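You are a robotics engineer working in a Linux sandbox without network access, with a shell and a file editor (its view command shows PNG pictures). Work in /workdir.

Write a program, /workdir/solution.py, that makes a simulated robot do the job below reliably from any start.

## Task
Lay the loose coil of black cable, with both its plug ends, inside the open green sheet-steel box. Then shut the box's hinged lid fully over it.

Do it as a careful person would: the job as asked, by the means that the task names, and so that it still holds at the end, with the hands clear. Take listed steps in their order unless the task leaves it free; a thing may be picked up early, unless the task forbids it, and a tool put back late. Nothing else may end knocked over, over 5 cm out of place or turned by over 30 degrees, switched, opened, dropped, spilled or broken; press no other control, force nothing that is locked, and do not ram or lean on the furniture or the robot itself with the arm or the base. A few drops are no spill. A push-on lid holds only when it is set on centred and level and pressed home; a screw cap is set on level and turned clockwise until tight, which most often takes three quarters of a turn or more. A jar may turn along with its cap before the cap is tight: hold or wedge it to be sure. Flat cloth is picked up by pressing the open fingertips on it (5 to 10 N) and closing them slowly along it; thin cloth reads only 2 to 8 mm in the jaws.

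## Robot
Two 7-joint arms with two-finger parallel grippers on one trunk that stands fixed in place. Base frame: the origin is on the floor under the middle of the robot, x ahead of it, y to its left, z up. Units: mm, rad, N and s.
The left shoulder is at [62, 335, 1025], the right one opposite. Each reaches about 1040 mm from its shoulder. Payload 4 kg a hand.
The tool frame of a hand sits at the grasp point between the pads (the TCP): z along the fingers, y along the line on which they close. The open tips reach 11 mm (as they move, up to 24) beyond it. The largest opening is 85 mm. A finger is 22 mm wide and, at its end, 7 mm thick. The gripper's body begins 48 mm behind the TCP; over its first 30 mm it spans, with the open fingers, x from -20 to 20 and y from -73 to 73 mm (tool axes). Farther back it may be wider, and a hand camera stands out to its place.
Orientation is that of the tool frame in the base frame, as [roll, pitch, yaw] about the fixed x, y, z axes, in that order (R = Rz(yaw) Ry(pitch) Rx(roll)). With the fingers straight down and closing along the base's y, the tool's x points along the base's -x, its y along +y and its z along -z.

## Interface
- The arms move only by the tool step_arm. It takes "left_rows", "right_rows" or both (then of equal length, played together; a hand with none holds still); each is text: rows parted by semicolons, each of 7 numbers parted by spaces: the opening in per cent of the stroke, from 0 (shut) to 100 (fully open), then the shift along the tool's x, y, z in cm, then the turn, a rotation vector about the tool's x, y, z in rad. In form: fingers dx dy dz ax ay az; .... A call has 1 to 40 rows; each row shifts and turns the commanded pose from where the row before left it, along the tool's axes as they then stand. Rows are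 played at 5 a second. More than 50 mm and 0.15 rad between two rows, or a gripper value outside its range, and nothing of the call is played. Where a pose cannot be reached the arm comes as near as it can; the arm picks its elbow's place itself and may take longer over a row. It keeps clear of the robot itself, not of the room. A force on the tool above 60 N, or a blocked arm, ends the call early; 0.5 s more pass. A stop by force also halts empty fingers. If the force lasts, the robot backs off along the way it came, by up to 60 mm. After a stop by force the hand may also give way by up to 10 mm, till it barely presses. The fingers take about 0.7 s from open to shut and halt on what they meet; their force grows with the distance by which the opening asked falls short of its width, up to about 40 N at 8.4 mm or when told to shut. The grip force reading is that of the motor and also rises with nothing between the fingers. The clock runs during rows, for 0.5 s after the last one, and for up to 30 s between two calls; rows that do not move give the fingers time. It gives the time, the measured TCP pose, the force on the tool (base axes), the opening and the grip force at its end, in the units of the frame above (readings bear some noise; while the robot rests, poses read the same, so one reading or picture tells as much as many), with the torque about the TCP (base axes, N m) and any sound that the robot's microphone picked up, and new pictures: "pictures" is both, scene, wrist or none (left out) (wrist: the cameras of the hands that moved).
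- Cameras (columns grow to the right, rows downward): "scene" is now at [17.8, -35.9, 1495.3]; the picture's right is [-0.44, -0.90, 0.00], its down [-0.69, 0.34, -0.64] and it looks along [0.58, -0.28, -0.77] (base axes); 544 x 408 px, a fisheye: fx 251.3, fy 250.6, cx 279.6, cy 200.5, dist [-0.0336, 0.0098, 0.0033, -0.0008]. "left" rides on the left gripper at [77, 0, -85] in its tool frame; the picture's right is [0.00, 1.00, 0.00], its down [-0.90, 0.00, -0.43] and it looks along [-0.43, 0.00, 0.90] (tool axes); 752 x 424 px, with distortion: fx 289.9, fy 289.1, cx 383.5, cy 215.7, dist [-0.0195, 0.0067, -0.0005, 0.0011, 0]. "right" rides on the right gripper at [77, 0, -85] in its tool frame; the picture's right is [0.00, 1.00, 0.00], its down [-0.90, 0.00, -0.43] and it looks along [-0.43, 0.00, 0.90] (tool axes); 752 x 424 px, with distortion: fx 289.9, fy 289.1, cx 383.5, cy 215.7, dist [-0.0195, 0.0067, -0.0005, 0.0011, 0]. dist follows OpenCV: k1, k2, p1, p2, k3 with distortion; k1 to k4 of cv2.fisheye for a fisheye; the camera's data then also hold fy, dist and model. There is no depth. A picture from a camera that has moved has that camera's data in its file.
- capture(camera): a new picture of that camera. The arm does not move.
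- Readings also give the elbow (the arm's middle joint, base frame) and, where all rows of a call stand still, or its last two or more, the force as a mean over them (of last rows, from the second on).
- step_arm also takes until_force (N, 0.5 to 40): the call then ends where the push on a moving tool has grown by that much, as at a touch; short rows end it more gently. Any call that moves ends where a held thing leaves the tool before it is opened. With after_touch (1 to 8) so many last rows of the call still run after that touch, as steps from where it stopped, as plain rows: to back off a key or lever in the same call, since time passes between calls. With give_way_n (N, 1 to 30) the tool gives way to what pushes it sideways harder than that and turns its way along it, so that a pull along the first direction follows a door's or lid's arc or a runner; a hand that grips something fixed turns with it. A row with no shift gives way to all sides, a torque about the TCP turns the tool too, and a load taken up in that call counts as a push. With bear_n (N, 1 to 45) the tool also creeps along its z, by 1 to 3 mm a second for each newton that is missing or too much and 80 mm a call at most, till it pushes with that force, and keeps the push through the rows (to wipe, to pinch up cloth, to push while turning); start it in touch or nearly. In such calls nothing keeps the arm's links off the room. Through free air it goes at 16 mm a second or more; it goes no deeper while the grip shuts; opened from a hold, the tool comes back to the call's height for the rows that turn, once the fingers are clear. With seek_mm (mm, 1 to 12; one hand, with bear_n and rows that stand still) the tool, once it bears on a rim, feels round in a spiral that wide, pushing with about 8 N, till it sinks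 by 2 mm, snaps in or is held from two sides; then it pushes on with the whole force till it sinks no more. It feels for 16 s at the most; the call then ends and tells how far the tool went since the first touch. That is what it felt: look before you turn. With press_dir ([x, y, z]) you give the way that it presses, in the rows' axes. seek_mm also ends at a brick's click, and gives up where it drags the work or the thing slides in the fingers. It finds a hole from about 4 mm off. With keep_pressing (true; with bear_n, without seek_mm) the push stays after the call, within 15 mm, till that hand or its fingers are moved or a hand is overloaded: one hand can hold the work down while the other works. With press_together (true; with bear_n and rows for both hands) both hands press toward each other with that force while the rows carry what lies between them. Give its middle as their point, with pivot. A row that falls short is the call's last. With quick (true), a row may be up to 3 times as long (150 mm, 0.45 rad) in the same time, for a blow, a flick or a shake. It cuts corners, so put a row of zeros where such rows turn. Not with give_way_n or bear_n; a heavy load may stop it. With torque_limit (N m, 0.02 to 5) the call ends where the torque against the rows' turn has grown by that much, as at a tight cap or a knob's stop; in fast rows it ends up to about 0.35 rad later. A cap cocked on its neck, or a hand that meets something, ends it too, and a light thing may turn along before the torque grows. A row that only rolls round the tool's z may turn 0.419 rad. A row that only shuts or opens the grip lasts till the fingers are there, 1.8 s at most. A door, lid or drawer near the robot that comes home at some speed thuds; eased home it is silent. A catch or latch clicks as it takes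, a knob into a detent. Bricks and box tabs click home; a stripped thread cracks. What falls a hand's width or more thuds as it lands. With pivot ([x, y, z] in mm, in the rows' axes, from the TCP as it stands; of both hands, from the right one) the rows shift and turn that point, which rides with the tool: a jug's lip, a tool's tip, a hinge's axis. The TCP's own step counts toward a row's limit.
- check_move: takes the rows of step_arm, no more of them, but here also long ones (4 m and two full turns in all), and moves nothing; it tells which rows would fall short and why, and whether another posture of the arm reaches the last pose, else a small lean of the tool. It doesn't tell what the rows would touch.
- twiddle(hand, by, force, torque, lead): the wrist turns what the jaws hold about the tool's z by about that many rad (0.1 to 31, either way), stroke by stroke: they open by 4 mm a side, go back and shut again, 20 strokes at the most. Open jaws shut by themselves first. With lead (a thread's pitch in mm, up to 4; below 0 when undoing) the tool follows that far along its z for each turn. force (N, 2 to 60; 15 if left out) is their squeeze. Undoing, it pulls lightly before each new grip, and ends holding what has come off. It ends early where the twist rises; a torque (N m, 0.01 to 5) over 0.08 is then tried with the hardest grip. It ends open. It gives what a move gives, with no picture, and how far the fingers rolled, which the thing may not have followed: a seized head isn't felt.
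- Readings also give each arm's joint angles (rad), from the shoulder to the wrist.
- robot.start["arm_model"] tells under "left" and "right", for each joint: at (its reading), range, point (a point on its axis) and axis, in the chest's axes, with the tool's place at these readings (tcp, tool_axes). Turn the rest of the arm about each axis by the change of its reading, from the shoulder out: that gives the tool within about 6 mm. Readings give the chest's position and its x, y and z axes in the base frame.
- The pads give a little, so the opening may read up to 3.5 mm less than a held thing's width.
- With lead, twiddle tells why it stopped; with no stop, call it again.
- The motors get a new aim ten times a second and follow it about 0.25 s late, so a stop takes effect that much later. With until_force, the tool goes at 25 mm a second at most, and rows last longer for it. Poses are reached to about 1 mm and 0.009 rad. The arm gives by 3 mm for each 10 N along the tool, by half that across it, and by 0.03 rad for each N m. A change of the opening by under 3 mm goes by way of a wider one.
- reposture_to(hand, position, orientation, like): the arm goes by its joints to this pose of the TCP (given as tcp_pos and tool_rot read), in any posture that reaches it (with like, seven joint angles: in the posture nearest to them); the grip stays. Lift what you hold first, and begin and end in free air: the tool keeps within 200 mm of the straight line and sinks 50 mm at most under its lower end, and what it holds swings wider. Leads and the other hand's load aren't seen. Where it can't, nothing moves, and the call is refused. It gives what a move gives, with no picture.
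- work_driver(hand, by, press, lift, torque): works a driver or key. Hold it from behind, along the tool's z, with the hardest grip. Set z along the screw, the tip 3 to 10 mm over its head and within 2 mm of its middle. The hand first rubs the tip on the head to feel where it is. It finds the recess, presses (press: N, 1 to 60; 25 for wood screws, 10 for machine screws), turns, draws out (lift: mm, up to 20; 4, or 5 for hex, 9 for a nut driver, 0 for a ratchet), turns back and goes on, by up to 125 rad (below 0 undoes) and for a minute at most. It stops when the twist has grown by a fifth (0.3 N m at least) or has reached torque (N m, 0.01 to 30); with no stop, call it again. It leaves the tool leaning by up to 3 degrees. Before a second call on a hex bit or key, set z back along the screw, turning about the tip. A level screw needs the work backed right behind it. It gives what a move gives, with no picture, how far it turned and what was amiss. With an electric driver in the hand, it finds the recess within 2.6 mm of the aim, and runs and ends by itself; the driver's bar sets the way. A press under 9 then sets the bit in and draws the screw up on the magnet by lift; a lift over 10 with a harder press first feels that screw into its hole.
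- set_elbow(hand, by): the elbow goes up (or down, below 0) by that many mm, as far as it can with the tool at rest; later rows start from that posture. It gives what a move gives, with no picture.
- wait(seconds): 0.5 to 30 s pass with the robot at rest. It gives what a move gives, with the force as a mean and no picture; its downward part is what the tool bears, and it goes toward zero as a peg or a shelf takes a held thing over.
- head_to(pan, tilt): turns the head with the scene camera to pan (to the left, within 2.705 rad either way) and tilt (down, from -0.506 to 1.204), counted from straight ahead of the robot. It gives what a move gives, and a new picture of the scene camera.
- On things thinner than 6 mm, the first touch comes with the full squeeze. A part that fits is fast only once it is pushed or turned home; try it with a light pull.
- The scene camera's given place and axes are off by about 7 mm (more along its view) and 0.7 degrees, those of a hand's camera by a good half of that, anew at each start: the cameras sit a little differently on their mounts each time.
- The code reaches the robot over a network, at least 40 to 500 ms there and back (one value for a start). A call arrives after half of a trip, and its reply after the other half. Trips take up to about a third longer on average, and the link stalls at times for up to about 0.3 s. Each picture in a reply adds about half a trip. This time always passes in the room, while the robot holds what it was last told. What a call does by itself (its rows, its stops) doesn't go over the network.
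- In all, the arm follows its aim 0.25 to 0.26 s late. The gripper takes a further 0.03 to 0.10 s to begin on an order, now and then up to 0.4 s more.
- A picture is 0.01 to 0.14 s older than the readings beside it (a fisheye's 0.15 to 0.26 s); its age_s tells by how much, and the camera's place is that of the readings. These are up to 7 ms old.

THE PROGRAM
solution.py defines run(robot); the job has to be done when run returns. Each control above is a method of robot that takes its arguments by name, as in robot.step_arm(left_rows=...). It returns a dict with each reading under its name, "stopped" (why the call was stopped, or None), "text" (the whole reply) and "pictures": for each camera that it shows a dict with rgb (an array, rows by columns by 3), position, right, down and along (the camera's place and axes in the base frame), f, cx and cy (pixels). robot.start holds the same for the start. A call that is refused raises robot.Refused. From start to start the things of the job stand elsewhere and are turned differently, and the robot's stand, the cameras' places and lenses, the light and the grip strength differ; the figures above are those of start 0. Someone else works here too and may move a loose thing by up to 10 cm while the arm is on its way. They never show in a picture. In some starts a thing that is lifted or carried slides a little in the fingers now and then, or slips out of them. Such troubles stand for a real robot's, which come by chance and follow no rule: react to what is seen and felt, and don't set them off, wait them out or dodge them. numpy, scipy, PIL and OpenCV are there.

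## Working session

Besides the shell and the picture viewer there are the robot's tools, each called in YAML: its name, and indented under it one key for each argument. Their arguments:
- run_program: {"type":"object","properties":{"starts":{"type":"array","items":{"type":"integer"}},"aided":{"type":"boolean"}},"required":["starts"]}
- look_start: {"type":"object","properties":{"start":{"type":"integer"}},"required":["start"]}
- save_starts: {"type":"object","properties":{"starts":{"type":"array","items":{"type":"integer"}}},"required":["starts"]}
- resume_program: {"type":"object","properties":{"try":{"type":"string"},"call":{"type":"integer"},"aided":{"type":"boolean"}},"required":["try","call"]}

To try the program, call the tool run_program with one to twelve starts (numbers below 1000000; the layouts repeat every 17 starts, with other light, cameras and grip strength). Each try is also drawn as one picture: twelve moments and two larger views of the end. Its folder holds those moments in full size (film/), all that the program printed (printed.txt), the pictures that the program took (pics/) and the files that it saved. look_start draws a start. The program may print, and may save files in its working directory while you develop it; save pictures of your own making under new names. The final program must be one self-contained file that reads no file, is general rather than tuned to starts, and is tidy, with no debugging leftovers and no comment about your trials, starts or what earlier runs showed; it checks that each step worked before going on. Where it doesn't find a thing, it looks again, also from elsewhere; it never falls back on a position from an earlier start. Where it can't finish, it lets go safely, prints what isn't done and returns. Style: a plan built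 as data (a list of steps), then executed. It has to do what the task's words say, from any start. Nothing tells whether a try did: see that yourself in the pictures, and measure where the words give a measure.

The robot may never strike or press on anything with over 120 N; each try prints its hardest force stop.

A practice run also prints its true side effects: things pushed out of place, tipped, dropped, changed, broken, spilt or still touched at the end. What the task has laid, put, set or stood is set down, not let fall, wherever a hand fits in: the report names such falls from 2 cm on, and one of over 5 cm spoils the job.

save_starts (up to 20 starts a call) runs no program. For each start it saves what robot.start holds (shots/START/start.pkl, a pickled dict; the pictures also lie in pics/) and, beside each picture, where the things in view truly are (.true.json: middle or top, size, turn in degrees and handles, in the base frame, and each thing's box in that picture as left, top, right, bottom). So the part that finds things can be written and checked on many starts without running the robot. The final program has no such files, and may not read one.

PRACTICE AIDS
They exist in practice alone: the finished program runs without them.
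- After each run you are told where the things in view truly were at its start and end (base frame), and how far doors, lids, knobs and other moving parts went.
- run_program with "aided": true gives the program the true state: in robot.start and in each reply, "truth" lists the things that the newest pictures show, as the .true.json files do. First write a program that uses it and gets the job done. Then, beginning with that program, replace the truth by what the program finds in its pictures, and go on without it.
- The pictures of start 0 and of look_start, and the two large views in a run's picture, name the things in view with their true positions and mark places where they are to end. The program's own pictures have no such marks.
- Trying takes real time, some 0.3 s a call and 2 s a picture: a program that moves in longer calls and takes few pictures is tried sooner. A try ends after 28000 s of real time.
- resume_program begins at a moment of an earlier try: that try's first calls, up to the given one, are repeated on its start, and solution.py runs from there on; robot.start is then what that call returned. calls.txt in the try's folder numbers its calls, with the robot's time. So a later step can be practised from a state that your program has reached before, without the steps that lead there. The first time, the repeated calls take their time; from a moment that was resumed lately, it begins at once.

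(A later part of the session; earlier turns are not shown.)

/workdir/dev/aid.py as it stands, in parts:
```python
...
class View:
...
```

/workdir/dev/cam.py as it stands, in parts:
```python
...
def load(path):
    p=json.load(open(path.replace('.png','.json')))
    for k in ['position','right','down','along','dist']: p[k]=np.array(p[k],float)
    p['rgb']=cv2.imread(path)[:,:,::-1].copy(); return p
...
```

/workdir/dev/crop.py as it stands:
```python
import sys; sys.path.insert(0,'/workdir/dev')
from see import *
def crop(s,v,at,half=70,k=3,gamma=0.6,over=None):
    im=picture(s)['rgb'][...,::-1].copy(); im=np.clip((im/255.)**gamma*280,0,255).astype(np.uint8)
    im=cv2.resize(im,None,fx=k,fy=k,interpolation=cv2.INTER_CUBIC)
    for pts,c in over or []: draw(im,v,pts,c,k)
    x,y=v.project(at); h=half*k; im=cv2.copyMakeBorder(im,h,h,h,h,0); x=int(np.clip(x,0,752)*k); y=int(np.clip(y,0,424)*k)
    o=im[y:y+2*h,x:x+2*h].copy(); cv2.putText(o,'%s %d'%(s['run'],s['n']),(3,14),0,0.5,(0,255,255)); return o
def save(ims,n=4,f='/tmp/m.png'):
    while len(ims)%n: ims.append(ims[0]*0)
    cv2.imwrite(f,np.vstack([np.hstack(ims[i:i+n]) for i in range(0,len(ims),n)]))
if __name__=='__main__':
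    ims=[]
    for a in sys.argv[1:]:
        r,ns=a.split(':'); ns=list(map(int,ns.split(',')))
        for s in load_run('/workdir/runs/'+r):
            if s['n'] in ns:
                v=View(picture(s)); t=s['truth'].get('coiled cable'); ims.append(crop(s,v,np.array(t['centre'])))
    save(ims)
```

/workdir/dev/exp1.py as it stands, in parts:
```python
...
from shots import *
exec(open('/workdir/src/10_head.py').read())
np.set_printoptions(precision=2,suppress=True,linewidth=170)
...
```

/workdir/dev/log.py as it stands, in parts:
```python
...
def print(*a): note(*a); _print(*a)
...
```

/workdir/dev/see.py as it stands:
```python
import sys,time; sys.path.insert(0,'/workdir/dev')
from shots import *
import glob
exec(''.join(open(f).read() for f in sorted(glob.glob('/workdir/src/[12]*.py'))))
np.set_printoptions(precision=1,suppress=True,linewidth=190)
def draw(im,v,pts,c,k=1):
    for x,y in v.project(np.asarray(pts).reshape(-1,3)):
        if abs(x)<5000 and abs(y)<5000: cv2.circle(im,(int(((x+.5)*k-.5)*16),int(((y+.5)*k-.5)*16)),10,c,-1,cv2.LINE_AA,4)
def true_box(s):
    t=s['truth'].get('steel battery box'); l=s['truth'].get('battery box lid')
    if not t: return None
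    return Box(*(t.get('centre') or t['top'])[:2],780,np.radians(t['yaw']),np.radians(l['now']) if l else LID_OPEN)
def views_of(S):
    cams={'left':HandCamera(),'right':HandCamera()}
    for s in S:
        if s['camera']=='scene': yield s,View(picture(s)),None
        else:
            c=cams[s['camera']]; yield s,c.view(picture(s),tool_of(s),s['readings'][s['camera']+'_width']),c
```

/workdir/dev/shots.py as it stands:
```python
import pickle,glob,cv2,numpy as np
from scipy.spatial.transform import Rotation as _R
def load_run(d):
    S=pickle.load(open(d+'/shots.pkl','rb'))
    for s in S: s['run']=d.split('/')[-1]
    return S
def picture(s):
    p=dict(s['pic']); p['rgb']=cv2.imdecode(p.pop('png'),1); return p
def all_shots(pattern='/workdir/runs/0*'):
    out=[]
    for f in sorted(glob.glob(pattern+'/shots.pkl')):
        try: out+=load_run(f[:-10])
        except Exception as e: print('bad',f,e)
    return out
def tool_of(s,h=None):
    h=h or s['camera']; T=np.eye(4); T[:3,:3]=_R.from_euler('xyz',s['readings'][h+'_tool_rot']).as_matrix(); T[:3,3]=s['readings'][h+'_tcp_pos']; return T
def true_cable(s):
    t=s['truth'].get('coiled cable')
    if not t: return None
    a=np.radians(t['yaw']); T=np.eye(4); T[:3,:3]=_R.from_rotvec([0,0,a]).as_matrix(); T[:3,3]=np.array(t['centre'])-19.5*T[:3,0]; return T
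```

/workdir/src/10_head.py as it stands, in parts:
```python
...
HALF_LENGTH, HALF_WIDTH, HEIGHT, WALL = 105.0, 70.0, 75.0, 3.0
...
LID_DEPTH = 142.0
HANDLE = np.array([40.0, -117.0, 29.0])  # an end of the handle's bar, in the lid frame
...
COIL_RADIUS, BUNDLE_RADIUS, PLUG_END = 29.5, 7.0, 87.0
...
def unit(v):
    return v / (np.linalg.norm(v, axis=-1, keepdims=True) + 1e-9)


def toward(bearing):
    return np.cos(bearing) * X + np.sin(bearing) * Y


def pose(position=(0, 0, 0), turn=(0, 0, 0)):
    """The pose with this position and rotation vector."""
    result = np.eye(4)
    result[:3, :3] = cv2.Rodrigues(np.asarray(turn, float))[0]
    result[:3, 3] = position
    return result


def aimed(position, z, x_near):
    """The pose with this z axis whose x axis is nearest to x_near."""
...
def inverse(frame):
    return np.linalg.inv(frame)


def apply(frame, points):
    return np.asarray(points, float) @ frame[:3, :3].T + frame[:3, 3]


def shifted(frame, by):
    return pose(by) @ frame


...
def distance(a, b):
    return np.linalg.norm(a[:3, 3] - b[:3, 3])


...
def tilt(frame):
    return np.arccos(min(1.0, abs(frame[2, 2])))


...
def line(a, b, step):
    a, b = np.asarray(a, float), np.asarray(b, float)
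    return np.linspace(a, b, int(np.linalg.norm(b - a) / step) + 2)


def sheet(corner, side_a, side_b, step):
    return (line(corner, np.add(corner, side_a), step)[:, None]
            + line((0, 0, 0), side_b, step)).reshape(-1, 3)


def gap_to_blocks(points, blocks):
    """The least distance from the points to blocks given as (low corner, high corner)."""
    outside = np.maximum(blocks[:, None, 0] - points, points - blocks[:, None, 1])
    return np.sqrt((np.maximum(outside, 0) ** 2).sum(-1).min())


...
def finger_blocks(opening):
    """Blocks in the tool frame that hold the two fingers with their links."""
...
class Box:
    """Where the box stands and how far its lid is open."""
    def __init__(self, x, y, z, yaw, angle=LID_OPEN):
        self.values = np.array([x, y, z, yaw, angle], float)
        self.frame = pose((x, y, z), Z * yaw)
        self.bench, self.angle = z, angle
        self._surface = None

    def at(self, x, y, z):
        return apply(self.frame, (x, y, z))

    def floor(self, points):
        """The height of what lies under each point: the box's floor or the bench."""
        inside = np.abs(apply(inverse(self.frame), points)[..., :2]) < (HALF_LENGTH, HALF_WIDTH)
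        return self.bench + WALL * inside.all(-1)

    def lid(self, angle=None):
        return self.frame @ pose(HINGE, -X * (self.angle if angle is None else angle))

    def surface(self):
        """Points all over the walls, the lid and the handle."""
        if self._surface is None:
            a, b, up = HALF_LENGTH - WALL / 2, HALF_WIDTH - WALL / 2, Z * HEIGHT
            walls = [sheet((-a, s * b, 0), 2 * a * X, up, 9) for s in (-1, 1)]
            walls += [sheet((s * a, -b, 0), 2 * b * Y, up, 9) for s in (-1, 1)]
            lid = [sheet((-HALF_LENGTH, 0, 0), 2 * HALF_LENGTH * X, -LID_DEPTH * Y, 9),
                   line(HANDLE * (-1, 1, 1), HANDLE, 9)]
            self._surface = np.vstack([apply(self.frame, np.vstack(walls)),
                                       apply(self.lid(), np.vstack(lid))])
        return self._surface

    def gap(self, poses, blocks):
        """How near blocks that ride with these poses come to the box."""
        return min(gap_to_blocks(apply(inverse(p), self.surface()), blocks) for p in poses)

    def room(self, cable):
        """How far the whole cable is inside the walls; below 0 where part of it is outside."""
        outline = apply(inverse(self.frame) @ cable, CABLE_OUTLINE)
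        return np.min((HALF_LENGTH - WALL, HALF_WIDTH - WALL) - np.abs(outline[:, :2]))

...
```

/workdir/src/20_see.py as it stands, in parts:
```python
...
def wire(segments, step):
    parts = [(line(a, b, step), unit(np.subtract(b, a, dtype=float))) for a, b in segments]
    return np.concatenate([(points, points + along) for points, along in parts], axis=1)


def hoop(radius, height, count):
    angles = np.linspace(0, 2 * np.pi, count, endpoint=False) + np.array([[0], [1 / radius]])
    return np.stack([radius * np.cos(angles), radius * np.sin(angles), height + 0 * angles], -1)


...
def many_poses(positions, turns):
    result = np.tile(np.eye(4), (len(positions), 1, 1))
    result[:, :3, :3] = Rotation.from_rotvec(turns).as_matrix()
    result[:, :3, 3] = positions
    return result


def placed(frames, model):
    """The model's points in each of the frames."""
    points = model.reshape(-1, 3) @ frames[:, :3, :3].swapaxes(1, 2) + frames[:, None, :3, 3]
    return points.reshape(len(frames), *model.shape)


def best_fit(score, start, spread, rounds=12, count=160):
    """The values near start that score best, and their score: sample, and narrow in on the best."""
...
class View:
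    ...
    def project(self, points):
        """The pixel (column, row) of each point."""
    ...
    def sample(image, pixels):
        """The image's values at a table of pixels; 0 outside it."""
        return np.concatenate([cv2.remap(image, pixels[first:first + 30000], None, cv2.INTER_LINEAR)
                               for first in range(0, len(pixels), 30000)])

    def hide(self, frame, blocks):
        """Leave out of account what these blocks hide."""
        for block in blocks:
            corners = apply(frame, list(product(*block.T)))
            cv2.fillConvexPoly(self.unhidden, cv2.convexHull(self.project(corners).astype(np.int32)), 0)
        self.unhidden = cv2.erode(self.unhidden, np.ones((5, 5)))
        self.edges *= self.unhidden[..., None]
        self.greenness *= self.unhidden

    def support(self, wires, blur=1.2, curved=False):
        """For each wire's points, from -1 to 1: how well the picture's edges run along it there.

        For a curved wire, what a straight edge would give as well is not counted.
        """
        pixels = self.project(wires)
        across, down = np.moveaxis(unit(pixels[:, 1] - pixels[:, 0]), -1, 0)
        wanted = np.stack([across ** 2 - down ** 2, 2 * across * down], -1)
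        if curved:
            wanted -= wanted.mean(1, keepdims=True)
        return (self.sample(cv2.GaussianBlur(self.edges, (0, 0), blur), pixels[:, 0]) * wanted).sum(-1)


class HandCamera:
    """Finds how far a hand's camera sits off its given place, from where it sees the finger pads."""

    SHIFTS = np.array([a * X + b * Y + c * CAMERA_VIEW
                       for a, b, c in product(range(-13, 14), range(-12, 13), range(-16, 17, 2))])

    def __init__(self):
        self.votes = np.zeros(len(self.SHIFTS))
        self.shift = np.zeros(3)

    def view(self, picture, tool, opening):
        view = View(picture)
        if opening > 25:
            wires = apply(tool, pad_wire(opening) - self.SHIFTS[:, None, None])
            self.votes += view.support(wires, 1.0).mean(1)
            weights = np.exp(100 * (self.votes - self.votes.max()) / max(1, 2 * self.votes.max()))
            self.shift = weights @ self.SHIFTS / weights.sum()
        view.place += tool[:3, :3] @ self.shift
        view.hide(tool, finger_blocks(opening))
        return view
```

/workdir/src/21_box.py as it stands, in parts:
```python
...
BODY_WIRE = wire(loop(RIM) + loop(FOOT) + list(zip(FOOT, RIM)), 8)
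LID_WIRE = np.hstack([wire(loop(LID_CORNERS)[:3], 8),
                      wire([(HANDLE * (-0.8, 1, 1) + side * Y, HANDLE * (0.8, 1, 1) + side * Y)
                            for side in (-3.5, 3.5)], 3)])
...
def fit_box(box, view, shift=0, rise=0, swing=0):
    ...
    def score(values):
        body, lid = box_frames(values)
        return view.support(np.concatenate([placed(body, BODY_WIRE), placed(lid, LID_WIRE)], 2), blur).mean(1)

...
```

View /tmp/m.png

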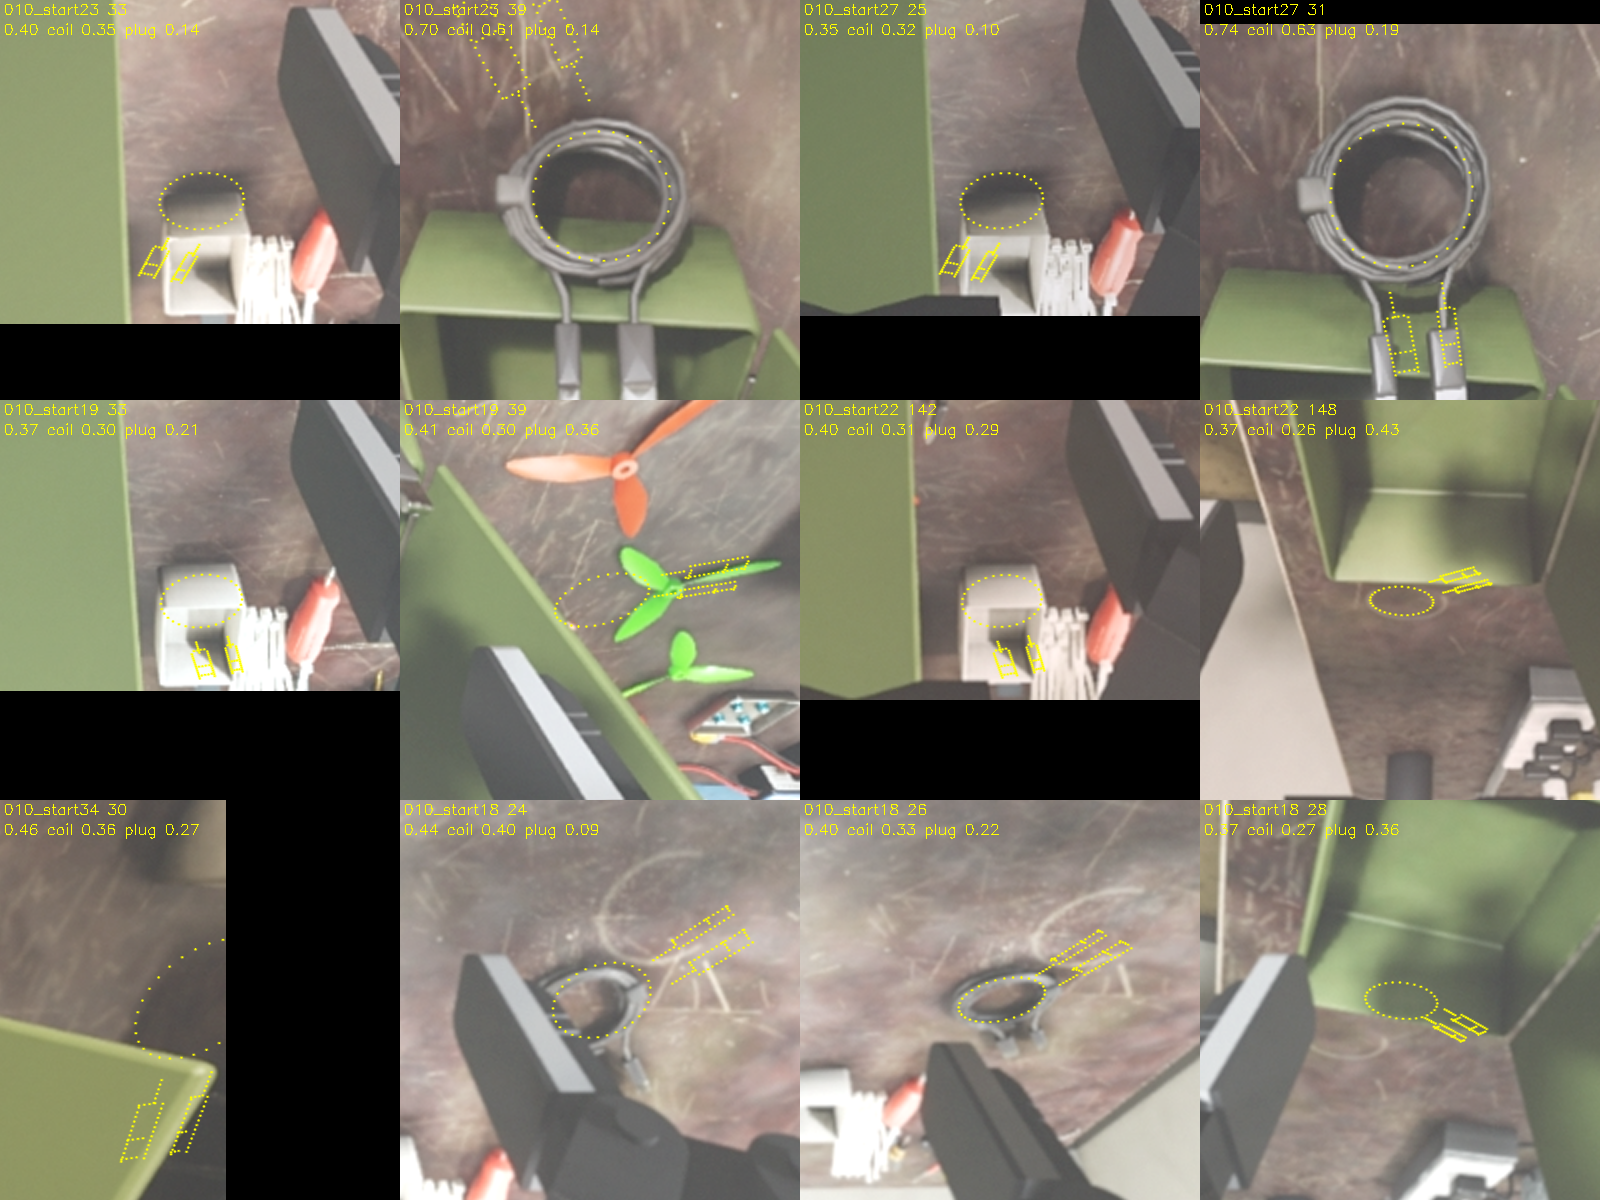

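```bash
cd /workdir; python - <<'E'
s=open('src/10_head.py').read()
a=s.index('    def surface(self):'); b=s.index('    def gap(self')
s=s[:a]+'''    def screens(self, eye, points):
        """For each point: whether a wall or the lid stands between it and the eye."""
        hidden = False
        for frame, halves in self.panels:
            near, far = apply(inverse(frame), eye), apply(inverse(frame), points)
            share = near[2] / (near[2] - far[..., 2:] + 1e-9)
            hit = near[:2] + share * (far[..., :2] - near[:2])
            hidden = hidden | ((np.abs(share - 0.5) < 0.5) & (np.abs(hit) < halves)).all(-1)
        return hidden

'''+s[b:]
s=s.replace('''        self._surface = None

''','''        a, b, c = HALF_LENGTH - WALL / 2, HALF_WIDTH - WALL / 2, HEIGHT / 2
        self.panels = [(self.frame @ aimed(side * b * Y + c * Z, Y, X), (a, c)) for side in (-1, 1)]
        self.panels += [(self.frame @ aimed(side * a * X + c * Z, X, Y), (b, c)) for side in (-1, 1)]
        self.panels += [(self.lid() @ pose(-LID_DEPTH / 2 * Y), (HALF_LENGTH, LID_DEPTH / 2))]
        self.surface = np.vstack([apply(frame, sheet(*halves, 9)) for frame, halves in self.panels]
                                 + [apply(self.lid(), line(HANDLE * (-1, 1, 1), HANDLE, 9))])

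''')
s=s.replace('self.surface()','self.surface')
a=s.index('def sheet('); b=s.index('def gap_to_blocks')
s=s[:a]+'''def sheet(half_x, half_y, step):
    return (line(-half_x * X, half_x * X, step)[:, None] + line(-half_y * Y, half_y * Y, step)).reshape(-1, 3)


'''+s[b:]
open('src/10_head.py','w').write(s)

s=open('src/20_see.py').read()
a=s.index('    def support(self'); b=s.index('class HandCamera')
s=s[:a].rstrip()+'''


def support(views, wires, blur=1.2, curved=False, box=None):
    """For each wire, up to 1: how well the views' edges run along it where nothing hides it.

    For a curved wire, what a straight edge would give as well is not counted.
    """
    agreement, weight = 0, 1
    for view in views:
        pixels = view.project(wires)
        across, down = np.moveaxis(unit(pixels[:, 1] - pixels[:, 0]), -1, 0)
        wanted = np.stack([across ** 2 - down ** 2, 2 * across * down], -1)
        in_sight = view.sample(view.unhidden, pixels[:, 0])[..., None]
        if box:
            in_sight[box.screens(view.place, wires[:, 0])] = 0
        if curved:
            wanted -= (wanted * in_sight).sum(1, keepdims=True) / (in_sight.sum(1, keepdims=True) + 1e-3)
        wanted *= in_sight
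        agreement += (wanted * view.sample(cv2.GaussianBlur(view.edges, (0, 0), blur), pixels[:, 0])).sum((1, 2))
        weight += (wanted ** 2).sum((1, 2))
    return agreement / np.sqrt(weight * wires.shape[2] * len(views))


'''+s[b:]
s=s.replace("view.support(wires, 1.0).mean(1)","support([view], wires, 1.0)")
s=s.replace("        self.edges *= self.unhidden[..., None]\n","")
open('src/20_see.py','w').write(s)
s=open('src/21_box.py').read()
s=s.replace("view.support(np.concatenate([placed(body, BODY_WIRE), placed(lid, LID_WIRE)], 2), blur).mean(1)","support([view], np.concatenate([placed(body, BODY_WIRE), placed(lid, LID_WIRE)], 2), blur)")
open('src/21_box.py','w').write(s)
E
cat > src/22_cable.py <<'E'
# ---------------------------------------------------------------- finding the cable

COIL_WIRE = np.hstack([hoop(COIL_RADIUS + out, up, 32) for out, up in ((-4, 0), (4, 0), (0, -3), (0, 3))])
ROUGH_COIL_WIRE = np.hstack([hoop(COIL_RADIUS + out, 0, 24) for out in (-3, 3)])
PLUG_WIRE = wire([((38, y, -5), (51, y, -5)) for y in (-12, 12)]
                 + [((53, y, -4), (86, y, -4)) for y in (-16, -8, 6, 18)]
                 + [((x, y1, -2), (x, y2, -2)) for x in (53, 74, 86) for y1, y2 in ((-14, -10), (8, 16))], 3)
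SPINS = np.array([pose(turn=Z * spin) @ pose(turn=X * flip)
                  for spin, flip in product(np.radians(np.arange(0, 360, 4)), (0, np.pi))])
FLAT = [np.zeros(3)]
ASLANT = [lean * toward(bearing) for lean, count in ((0.45, 7), (0.75, 12), (1.05, 18), (1.3, 20), (1.55, 20))
          for bearing in np.linspace(0, 2 * np.pi, count, endpoint=False)]

Sighting = namedtuple("Sighting", "score coil plugs cable")


def cable_support(views, box, frames, blur=1.2):
    """For each of these poses of the cable: its score, and how well its coil and its plugs show."""
    coil = support(views, placed(frames, COIL_WIRE), blur, True, box)
    plugs = support(views, placed(frames, PLUG_WIRE), blur, False, box)
    return coil * (1 + np.minimum(plugs, 0.6)), coil, plugs


def fit_cable(views, box, start, spread, pivot):
    """The best sighting near start; spread tells how far it may shift, and turn about the pivot."""
    def frames(steps):
        values = steps * spread
        return many_poses(values[:, :3] + pivot, values[:, 3:]) @ shifted(start, -pivot)

    def score(steps):
        return cable_support(views, box, frames(steps), blur)[0] - 0.004 * (steps ** 2).sum(1)

    best = np.zeros(6)
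    for blur, share in ((2.0, 1), (1.0, 0.4)):
        best, _ = best_fit(score, best, np.full(6, share), rounds=7, count=120)
    return Sighting(*np.ravel(cable_support(views, box, frames(best[None]))), frames(best[None])[0])


def follow_cable(views, box, cable):
    """A sighting of the resting cable near where it was thought to be."""
    free = float(tilt(cable) > 0.01)
    return fit_cable(views, box, cable, (5, 5, 5 * free, 0.15 * free, 0.15 * free, 0.1), cable[:3, 3])


def likely_coils(view, box, middle, reach, leans):
    """The poses of a resting coil, within reach of middle, that the view supports best."""
    steps = np.arange(-reach, reach, 4.5)
    spots = middle + steps[:, None, None] * X + steps[:, None] * Y
    found = []
    for lean in leans:
        spots[..., 2] = box.floor(spots) + BUNDLE_RADIUS + COIL_RADIUS * np.sin(np.linalg.norm(lean))
        seen = (view.sample(view.unhidden, view.project(spots)) > 0) & ~box.screens(view.place, spots)
        scores, coil = np.zeros(seen.shape), apply(pose(turn=lean), ROUGH_COIL_WIRE)
        if seen.any():
            scores[seen] = np.concatenate([support([view], part[:, None, None] + coil, curved=True)
                                           for part in np.array_split(spots[seen], 1 + seen.sum() // 3000)])
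        peaks = (scores == maximum_filter(scores, 7)) & (scores > 0.1)
        found += [(score, pose(spot, lean)) for score, spot in zip(scores[peaks], spots[peaks])]
    return [coil for _, coil in sorted(found, key=lambda entry: -entry[0])[:20 + 2 * len(leans)]]


def locate_cable(views, box, middle, reach, leans):
    """The best sighting within reach of middle, of a cable that rests with one of these leans."""
    coils = [pose(middle, leans[0])]
    for view in views:
        for coil in likely_coils(view, box, middle, reach, leans):
            ray = view.place - coil[:3, 3]
            coils += [shifted(coil, ray * rise / ray[2]) for rise in ([0] if leans is FLAT else range(0, 61, 8))]
    coils = np.array(coils)
    coils = coils[np.argsort(-support(views, placed(coils, COIL_WIRE), 1.5, True, box))[:8 + len(leans) // 4]]
    cables = np.array([spun[cable_support(views, box, spun, 1.5)[0].argmax()] for spun in coils[:, None] @ SPINS])
    best = cables[np.argsort(-cable_support(views, box, cables)[0])[:2 + len(leans) // 20]]
    return max((follow_cable(views, box, cable) for cable in best), key=lambda sighting: sighting.score)
E
cat > dev/ttilt.py <<'E'
import sys; sys.path.insert(0,'/workdir/dev')
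from crop import *
cases=[('010_start23',[33,35,39]),('010_start27',[25,27,31]),('010_start19',[33,35,39]),('010_start22',[142,144,148]),('010_start20',[25,27,31]),('010_start25',[87,89,93]),('010_start34',[22,24,28]),('010_start33',[70,72,76]),('010_start18',[24,26,28]),('010_start29',[25,27,31])]
part=int(sys.argv[1]); ims=[]
for r,ns in cases[part::2]:
    SV=[(s,v) for s,v,c in views_of(load_run('/workdir/runs/'+r)) if s['n'] in ns]; V=[v for s,v in SV]; s=SV[0][0]; box=true_box(s); t=s['truth']['coiled cable']
    for vs in (V[:1],V[::2],V):
        o=[]
        for reach,leans in ((300,FLAT),(110,ASLANT)):
            if len(vs)==1 and leans is ASLANT: continue
            t0=time.time(); g=locate_cable(vs,box,box.at(-105,20,0),reach,leans); C=g.cable
            o.append('%.2f (%.2f %.2f) tilt %2.0f off %3.0f %.0fs'%(*g[:3],np.degrees(tilt(C)),np.linalg.norm(apply(C,19.5*X)-t['centre']),time.time()-t0))
        print(r,len(vs),'true tilt',t['tilt'],' | '.join(o),flush=True)
    if 12<t['tilt']<168:
      for s,v in SV: ims.append(crop(s,v,np.array(t['centre']),half=100,k=2,gamma=0.7,over=[(apply(C,np.hstack([COIL_WIRE[:,32:64],PLUG_WIRE])[0]),(0,255,255))]))
save(ims,3,f='/tmp/m%d.png'%part)
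E
export OMP_NUM_THREADS=1 OPENBLAS_NUM_THREADS=1; python dev/ttilt.py 0 > /tmp/o0 2>&1 & python dev/ttilt.py 1 > /tmp/o1 2>&1; wait; cat /tmp/o0 /tmp/o1
```

```text
010_start23 1 true tilt 64 0.41 (0.36 0.14) tilt  0 off 319 2s
010_start23 2 true tilt 64 0.33 (0.28 0.19) tilt  0 off 301 3s | 0.69 (0.45 0.54) tilt 64 off   1 14s
010_start23 3 true tilt 64 0.35 (0.29 0.20) tilt  0 off 296 5s | 0.58 (0.38 0.53) tilt 63 off   1 21s
010_start19 1 true tilt 90 0.37 (0.31 0.21) tilt  0 off 329 2s
010_start19 2 true tilt 90 0.26 (0.21 0.26) tilt  0 off 308 4s | 0.49 (0.34 0.43) tilt 90 off   9 15s
010_start19 3 true tilt 90 0.28 (0.24 0.18) tilt  0 off 328 4s | 0.49 (0.35 0.39) tilt 90 off   8 21s
010_start20 1 true tilt 0 0.49 (0.34 0.46) tilt  0 off   2 1s
010_start20 2 true tilt 0 0.36 (0.26 0.36) tilt  0 off   2 3s | 0.40 (0.32 0.28) tilt 64 off  88 14s
010_start20 3 true tilt 0 0.40 (0.29 0.38) tilt  0 off   2 5s | 0.40 (0.30 0.36) tilt 13 off   3 22s
010_start34 1 true tilt 0 0.48 (0.42 0.14) tilt  0 off  42 3s
010_start34 2 true tilt 0 0.38 (0.34 0.11) tilt  0 off  16 4s | 0.43 (0.36 0.18) tilt 20 off  12 26s
010_start34 3 true tilt 0 0.37 (0.33 0.14) tilt  0 off  45 6s | 0.38 (0.35 0.10) tilt 20 off  31 35s
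010_start18 1 true tilt 180 0.38 (0.32 0.18) tilt  0 off 192 3s
010_start18 2 true tilt 180 0.39 (0.36 0.10) tilt  0 off  34 6s | 0.35 (0.26 0.35) tilt 83 off 344 22s
010_start18 3 true tilt 180 0.38 (0.34 0.12) tilt  0 off  35 6s | 0.29 (0.24 0.22) tilt 70 off 395 30s
010_start27 1 true tilt 47 0.37 (0.33 0.10) tilt  0 off 323 2s
010_start27 2 true tilt 47 0.40 (0.38 0.07) tilt  0 off  43 4s | 0.84 (0.53 0.56) tilt 46 off   7 14s
010_start27 3 true tilt 47 0.35 (0.31 0.12) tilt  0 off  44 5s | 0.74 (0.48 0.54) tilt 46 off   6 21s
010_start22 1 true tilt 90 0.39 (0.31 0.25) tilt  0 off 289 2s
010_start22 2 true tilt 90 0.28 (0.24 0.16) tilt  0 off 261 4s | 0.38 (0.26 0.44) tilt 76 off  19 14s
010_start22 3 true tilt 90 0.31 (0.26 0.18) tilt  0 off 259 4s | 0.33 (0.25 0.31) tilt 85 off   9 21s
010_start25 1 true tilt 0 0.39 (0.34 0.16) tilt  0 off 379 1s
010_start25 2 true tilt 0 0.32 (0.24 0.33) tilt  0 off   6 3s | 0.32 (0.25 0.28) tilt 68 off  72 15s
010_start25 3 true tilt 0 0.31 (0.24 0.32) tilt  0 off   5 5s | 0.30 (0.25 0.20) tilt 23 off   2 29s
010_start33 1 true tilt 0 0.50 (0.35 0.44) tilt  0 off   5 2s
010_start33 2 true tilt 0 0.35 (0.26 0.33) tilt  0 off   6 4s | 0.36 (0.29 0.25) tilt 23 off  27 20s
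010_start33 3 true tilt 0 0.40 (0.30 0.32) tilt  0 off   5 8s | 0.38 (0.30 0.26) tilt 17 off   7 29s
010_start29 1 true tilt 0 0.94 (0.64 0.47) tilt  0 off   1 2s
010_start29 2 true tilt 0 0.86 (0.64 0.35) tilt  0 off   2 4s | 0.87 (0.64 0.37) tilt  2 off   4 21s
010_start29 3 true tilt 0 0.87 (0.62 0.41) tilt  0 off   1 6s | 0.89 (0.63 0.42) tilt  2 off   4 29s
```

```bash
cd /workdir; cat > /tmp/fp.py <<'E'
import sys; sys.path.insert(0,'/workdir/dev')
from crop import *
cases=[('010_start20',[25]),('010_start25',[87]),('010_start34',[22]),('010_start33',[70])]
ims=[]
for r,ns in cases:
    for s,v,c in views_of(load_run('/workdir/runs/'+r)):
        if s['n'] not in ns: continue
        rgb=picture(s)['rgb'].astype(np.float32); x,y=v.project(np.array(s['truth']['coiled cable']['centre'])).astype(int)
        sl=np.s_[max(y-80,0):max(y-80,0)+160,x-80:x+80]
        b=cv2.GaussianBlur(rgb,(0,0),1.0); lo=np.percentile(b[sl].mean(2),20); print(r,lo)
        A=np.clip((b[sl][...,::-1]-lo+10)*10,0,255)
        b=cv2.GaussianBlur(rgb,(0,0),1.5); g=b[...,1]-0.5*b[...,0]-0.5*b[...,2]; B=np.dstack([np.clip((g[sl]+2)*25,0,255)]*3)
        E=cv2.GaussianBlur(v.edges,(0,0),1.2)[sl]; hsv=np.dstack([np.arctan2(E[...,1],E[...,0])%(2*np.pi)*90/np.pi,E[...,0]*0+255,np.clip(np.linalg.norm(E,axis=2)*300,0,255)]).astype(np.uint8)
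        ims+=[cv2.resize(i.astype(np.uint8),None,fx=2.5,fy=2.5) for i in (A,B,cv2.cvtColor(hsv,cv2.COLOR_HSV2BGR))]
save([ims[i+3*j] for i in range(3) for j in range(4)],4)
E
OMP_NUM_THREADS=1 python /tmp/fp.py
```

```text
010_start20 50.415375
010_start25 47.978065
010_start34 44.663548
010_start33 44.688225
```

View /tmp/m.png

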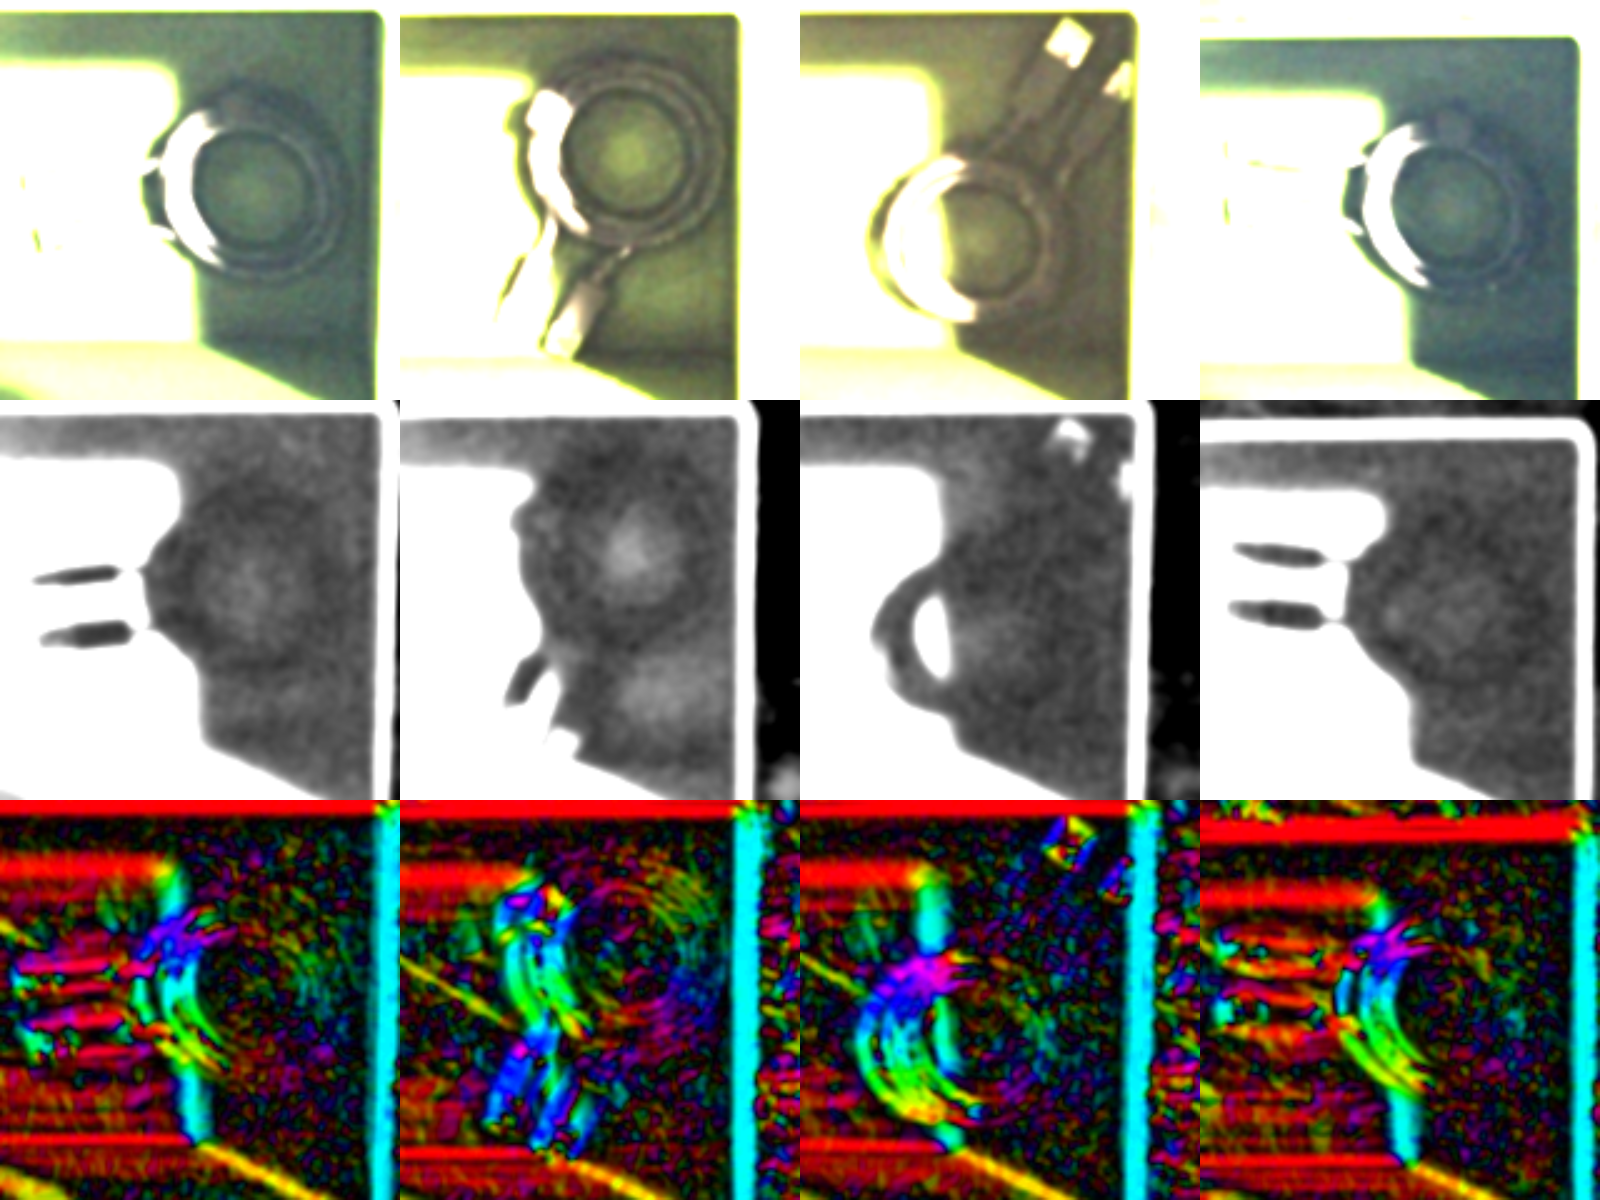

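```bash
cd /workdir; cat > dev/exp2.py <<'E'
import sys; sys.path.insert(0,'/workdir/dev')
from see import *
import pickle,os
SET=pickle.load(open('/tmp/set.pkl','rb'))
def tensor(l):
    gx,gy=cv2.Scharr(l,cv2.CV_32F,1,0),cv2.Scharr(l,cv2.CV_32F,0,1); return np.dstack([gy**2-gx**2,-2*gx*gy,gx**2+gy**2])
def edges(rgb,scales,kl,cf,pre):
    rgb=rgb.astype(np.float32); lit=rgb.sum(2)>30; grey=rgb@np.float32([0.3,0.55,0.15])
    red,green,blue=cv2.split(np.log(cv2.GaussianBlur(rgb,(0,0),1.0)+8))
    C=tensor(green-0.8*red-0.2*blue); C*=(C[...,2]/(C[...,2]+cf*np.median(C[...,2][lit])))[...,None]**2 if cf else 0
    out=0
    for s0 in scales:
        T=tensor(np.log(cv2.GaussianBlur(grey,(0,0),s0)+10))+C
        if pre: T=cv2.GaussianBlur(T,(0,0),pre)
        e=T[...,2]; fl=np.minimum(4*np.median(e[lit]),kl*np.exp(cv2.GaussianBlur(np.log(e+1e-6),(0,0),6)))
        out=out+T[...,:2]/(e+fl+1e-6)[...,None]
    return out/len(scales)
part=int(sys.argv[1])
for par in [((0.5,),1,0,0),((1.0,),1,0,0),((0.8,),1,10,0),((1.1,),1,10,0),((0.5,1.2),1,10,0),((0.8,),0.5,10,1.0),((0.8,),0.5,0,1.0),((1.4,),1,0,0)][part::2]:
    res=[]
    for s,sh,kind in SET:
        p=picture(s); v=View(p); v.edges=edges(p['rgb'],*par); T=tool_of(s); v.place+=T[:3,:3]@sh; v.hide(T,finger_blocks(s['readings'][s['camera']+'_width']))
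        C=true_cable(s); box=true_box(s) or Box(2000,0,780,0); dark=box.room(C)>-10
        if s['truth']['coiled cable']['tilt']>90: C=C@pose(turn=X*np.pi)
        g=follow_cable([v],box,C); F=g.cable
        ks=[k for k in likely_coils(v,box,C[:3,3],250,FLAT) if distance(k,C)>22][:8]
        f=max(support([v],placed(np.array(ks),COIL_WIRE),1.2,True,box))
        sp=cable_support([v],box,F@SPINS,1.5)[2]; ang=np.repeat(np.arange(0,360,4),2); fp=sp[(ang>25)&(ang<335)].max()
        res.append((g.coil,f,g.plugs,fp,(kind=='hard')*(1+dark)))
    r=np.array(res); np.set_printoptions(precision=2); print(par)
    for h in (0,1,2):
        q=r[r[:,4]==h]; print('   ',['easy','far ','dark'][h],len(q),'coil',np.percentile(q[:,0],[0,25,50]),'false',np.percentile(q[:,1],[50,100]),'wrong',(q[:,0]<q[:,1]).sum(),'plug',np.percentile(q[:,2],[0,25,50]),'falseplug',np.percentile(q[:,3],[50,100]),'wrong',(q[:,2]<q[:,3]).sum(),flush=True)
E
export OMP_NUM_THREADS=1 OPENBLAS_NUM_THREADS=1; python dev/exp2.py 0 > /tmp/o0 2>&1 & python dev/exp2.py 1 > /tmp/o1 2>&1; wait; cat /tmp/o0 /tmp/o1
```

```text
((0.5,), 1, 0, 0)
    easy 9 coil [0.61 0.61 0.61] false [0.28 0.31] wrong 0 plug [0.4  0.44 0.46] falseplug [0.1 0.1] wrong 0
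    far  10 coil [0.37 0.41 0.42] false [0.27 0.34] wrong 0 plug [0.16 0.23 0.31] falseplug [0.1  0.25] wrong 0
    dark 16 coil [0.27 0.35 0.37] false [0.26 0.35] wrong 0 plug [0.05 0.26 0.37] falseplug [0.13 0.29] wrong 2
((0.8,), 1, 10, 0)
    easy 9 coil [0.6  0.61 0.63] false [0.3  0.33] wrong 0 plug [0.41 0.47 0.49] falseplug [0.1  0.12] wrong 0
    far  10 coil [0.38 0.39 0.41] false [0.31 0.36] wrong 0 plug [0.13 0.22 0.31] falseplug [0.1  0.25] wrong 0
    dark 16 coil [0.27 0.38 0.39] false [0.28 0.35] wrong 1 plug [0.05 0.28 0.4 ] falseplug [0.12 0.3 ] wrong 2
((0.5, 1.2), 1, 10, 0)
    easy 9 coil [0.58 0.6  0.62] false [0.3  0.33] wrong 0 plug [0.41 0.46 0.48] falseplug [0.1  0.12] wrong 0
    far  10 coil [0.38 0.39 0.41] false [0.31 0.36] wrong 0 plug [0.13 0.21 0.3 ] falseplug [0.1  0.25] wrong 0
    dark 16 coil [0.27 0.36 0.38] false [0.28 0.35] wrong 1 plug [0.05 0.27 0.38] falseplug [0.13 0.3 ] wrong 2
((0.8,), 0.5, 0, 1.0)
    easy 9 coil [0.71 0.72 0.74] false [0.36 0.37] wrong 0 plug [0.42 0.45 0.47] falseplug [0.11 0.14] wrong 0
    far  10 coil [0.47 0.5  0.52] false [0.34 0.41] wrong 0 plug [0.13 0.22 0.33] falseplug [0.12 0.31] wrong 0
    dark 16 coil [0.3  0.49 0.51] false [0.33 0.41] wrong 0 plug [0.06 0.32 0.39] falseplug [0.14 0.36] wrong 2
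((1.0,), 1, 0, 0)
    easy 9 coil [0.58 0.59 0.61] false [0.31 0.34] wrong 0 plug [0.35 0.39 0.42] falseplug [0.1  0.12] wrong 0
    far  10 coil [0.37 0.39 0.42] false [0.32 0.42] wrong 1 plug [0.12 0.21 0.3 ] falseplug [0.11 0.26] wrong 0
    dark 16 coil [0.22 0.4  0.41] false [0.28 0.36] wrong 1 plug [0.05 0.28 0.33] falseplug [0.13 0.3 ] wrong 2
((1.1,), 1, 10, 0)
    easy 9 coil [0.57 0.59 0.61] false [0.32 0.34] wrong 0 plug [0.39 0.4  0.47] falseplug [0.09 0.13] wrong 0
    far  10 coil [0.37 0.39 0.42] false [0.32 0.43] wrong 1 plug [0.11 0.2  0.3 ] falseplug [0.11 0.26] wrong 0
    dark 16 coil [0.25 0.39 0.4 ] false [0.29 0.36] wrong 1 plug [0.05 0.3  0.38] falseplug [0.13 0.3 ] wrong 2
((0.8,), 0.5, 10, 1.0)
    easy 9 coil [0.71 0.72 0.75] false [0.36 0.37] wrong 0 plug [0.44 0.45 0.49] falseplug [0.12 0.14] wrong 0
    far  10 coil [0.47 0.5  0.52] false [0.34 0.41] wrong 0 plug [0.13 0.22 0.33] falseplug [0.12 0.31] wrong 0
    dark 16 coil [0.32 0.49 0.5 ] false [0.33 0.41] wrong 0 plug [0.06 0.31 0.4 ] falseplug [0.14 0.36] wrong 2
((1.4,), 1, 0, 0)
    easy 9 coil [0.54 0.54 0.56] false [0.33 0.35] wrong 0 plug [0.3  0.35 0.36] falseplug [0.1  0.13] wrong 0
    far  10 coil [0.37 0.39 0.42] false [0.35 0.46] wrong 1 plug [0.1  0.17 0.28] falseplug [0.12 0.27] wrong 0
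    dark 16 coil [0.19 0.39 0.4 ] false [0.29 0.38] wrong 1 plug [0.06 0.23 0.31] falseplug [0.15 0.3 ] wrong 4
```

```bash
cd /workdir; sed -i 's/^for par in .*\[part::2\]:/for par in [((0.6,),0.5,10,1.0),((0.6,),0.3,10,1.6),((0.8,),0.2,10,0.7),((0.8,),0.5,30,1.0)][part::2]:/' dev/exp2.py
sed -i "s/^        res.append((g.coil/        if par[0]==(0.8,) and par[2]==30 and (g.plugs<0.2 or g.coil<0.42): print('      ',s['run'],s['n'],'%.2f %.2f'%g[1:3],round(np.linalg.norm(v.place-C[:3,3])),v.project(apply(C,[(0,0,0),(80,0,0)])).ravel().round())\n&/" dev/exp2.py
export OMP_NUM_THREADS=1 OPENBLAS_NUM_THREADS=1; python dev/exp2.py 0 > /tmp/o0 2>&1 & python dev/exp2.py 1 > /tmp/o1 2>&1; wait; cat /tmp/o0 /tmp/o1
```

```text
((0.6,), 0.5, 10, 1.0)
    easy 9 coil [0.72 0.74 0.75] false [0.35 0.36] wrong 0 plug [0.45 0.47 0.5 ] falseplug [0.12 0.13] wrong 0
    far  10 coil [0.48 0.51 0.53] false [0.33 0.4 ] wrong 0 plug [0.15 0.23 0.35] falseplug [0.12 0.31] wrong 0
    dark 16 coil [0.33 0.47 0.49] false [0.32 0.4 ] wrong 0 plug [0.06 0.29 0.4 ] falseplug [0.14 0.36] wrong 2
((0.8,), 0.2, 10, 0.7)
    easy 9 coil [0.72 0.73 0.73] false [0.39 0.44] wrong 0 plug [0.47 0.5  0.52] falseplug [0.14 0.17] wrong 0
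    far  10 coil [0.5  0.53 0.54] false [0.37 0.44] wrong 0 plug [0.15 0.24 0.35] falseplug [0.14 0.39] wrong 0
    dark 16 coil [0.35 0.53 0.54] false [0.38 0.49] wrong 0 plug [0.07 0.36 0.44] falseplug [0.18 0.43] wrong 2
((0.6,), 0.3, 10, 1.6)
    easy 9 coil [0.73 0.75 0.77] false [0.38 0.41] wrong 0 plug [0.42 0.43 0.47] falseplug [0.12 0.16] wrong 0
    far  10 coil [0.52 0.55 0.57] false [0.36 0.41] wrong 0 plug [0.12 0.2  0.31] falseplug [0.13 0.35] wrong 0
    dark 16 coil [0.35 0.52 0.53] false [0.36 0.44] wrong 0 plug [0.07 0.29 0.38] falseplug [0.17 0.4 ] wrong 2
       009_start11 2 0.59 0.13 562 [392. 254. 403. 285.]
       010_start19 2 0.53 0.19 499 [417. 178. 437. 215.]
       010_start34 24 0.52 0.06 294 [337. 157. 384.  93.]
       010_start34 28 0.31 0.14 308 [398. 183. 334. 141.]
((0.8,), 0.5, 30, 1.0)
    easy 9 coil [0.71 0.72 0.74] false [0.36 0.37] wrong 0 plug [0.43 0.45 0.48] falseplug [0.12 0.14] wrong 0
    far  10 coil [0.47 0.5  0.52] false [0.34 0.41] wrong 0 plug [0.13 0.22 0.33] falseplug [0.12 0.31] wrong 0
    dark 16 coil [0.31 0.49 0.51] false [0.33 0.41] wrong 0 plug [0.06 0.32 0.4 ] falseplug [0.14 0.36] wrong 2
```

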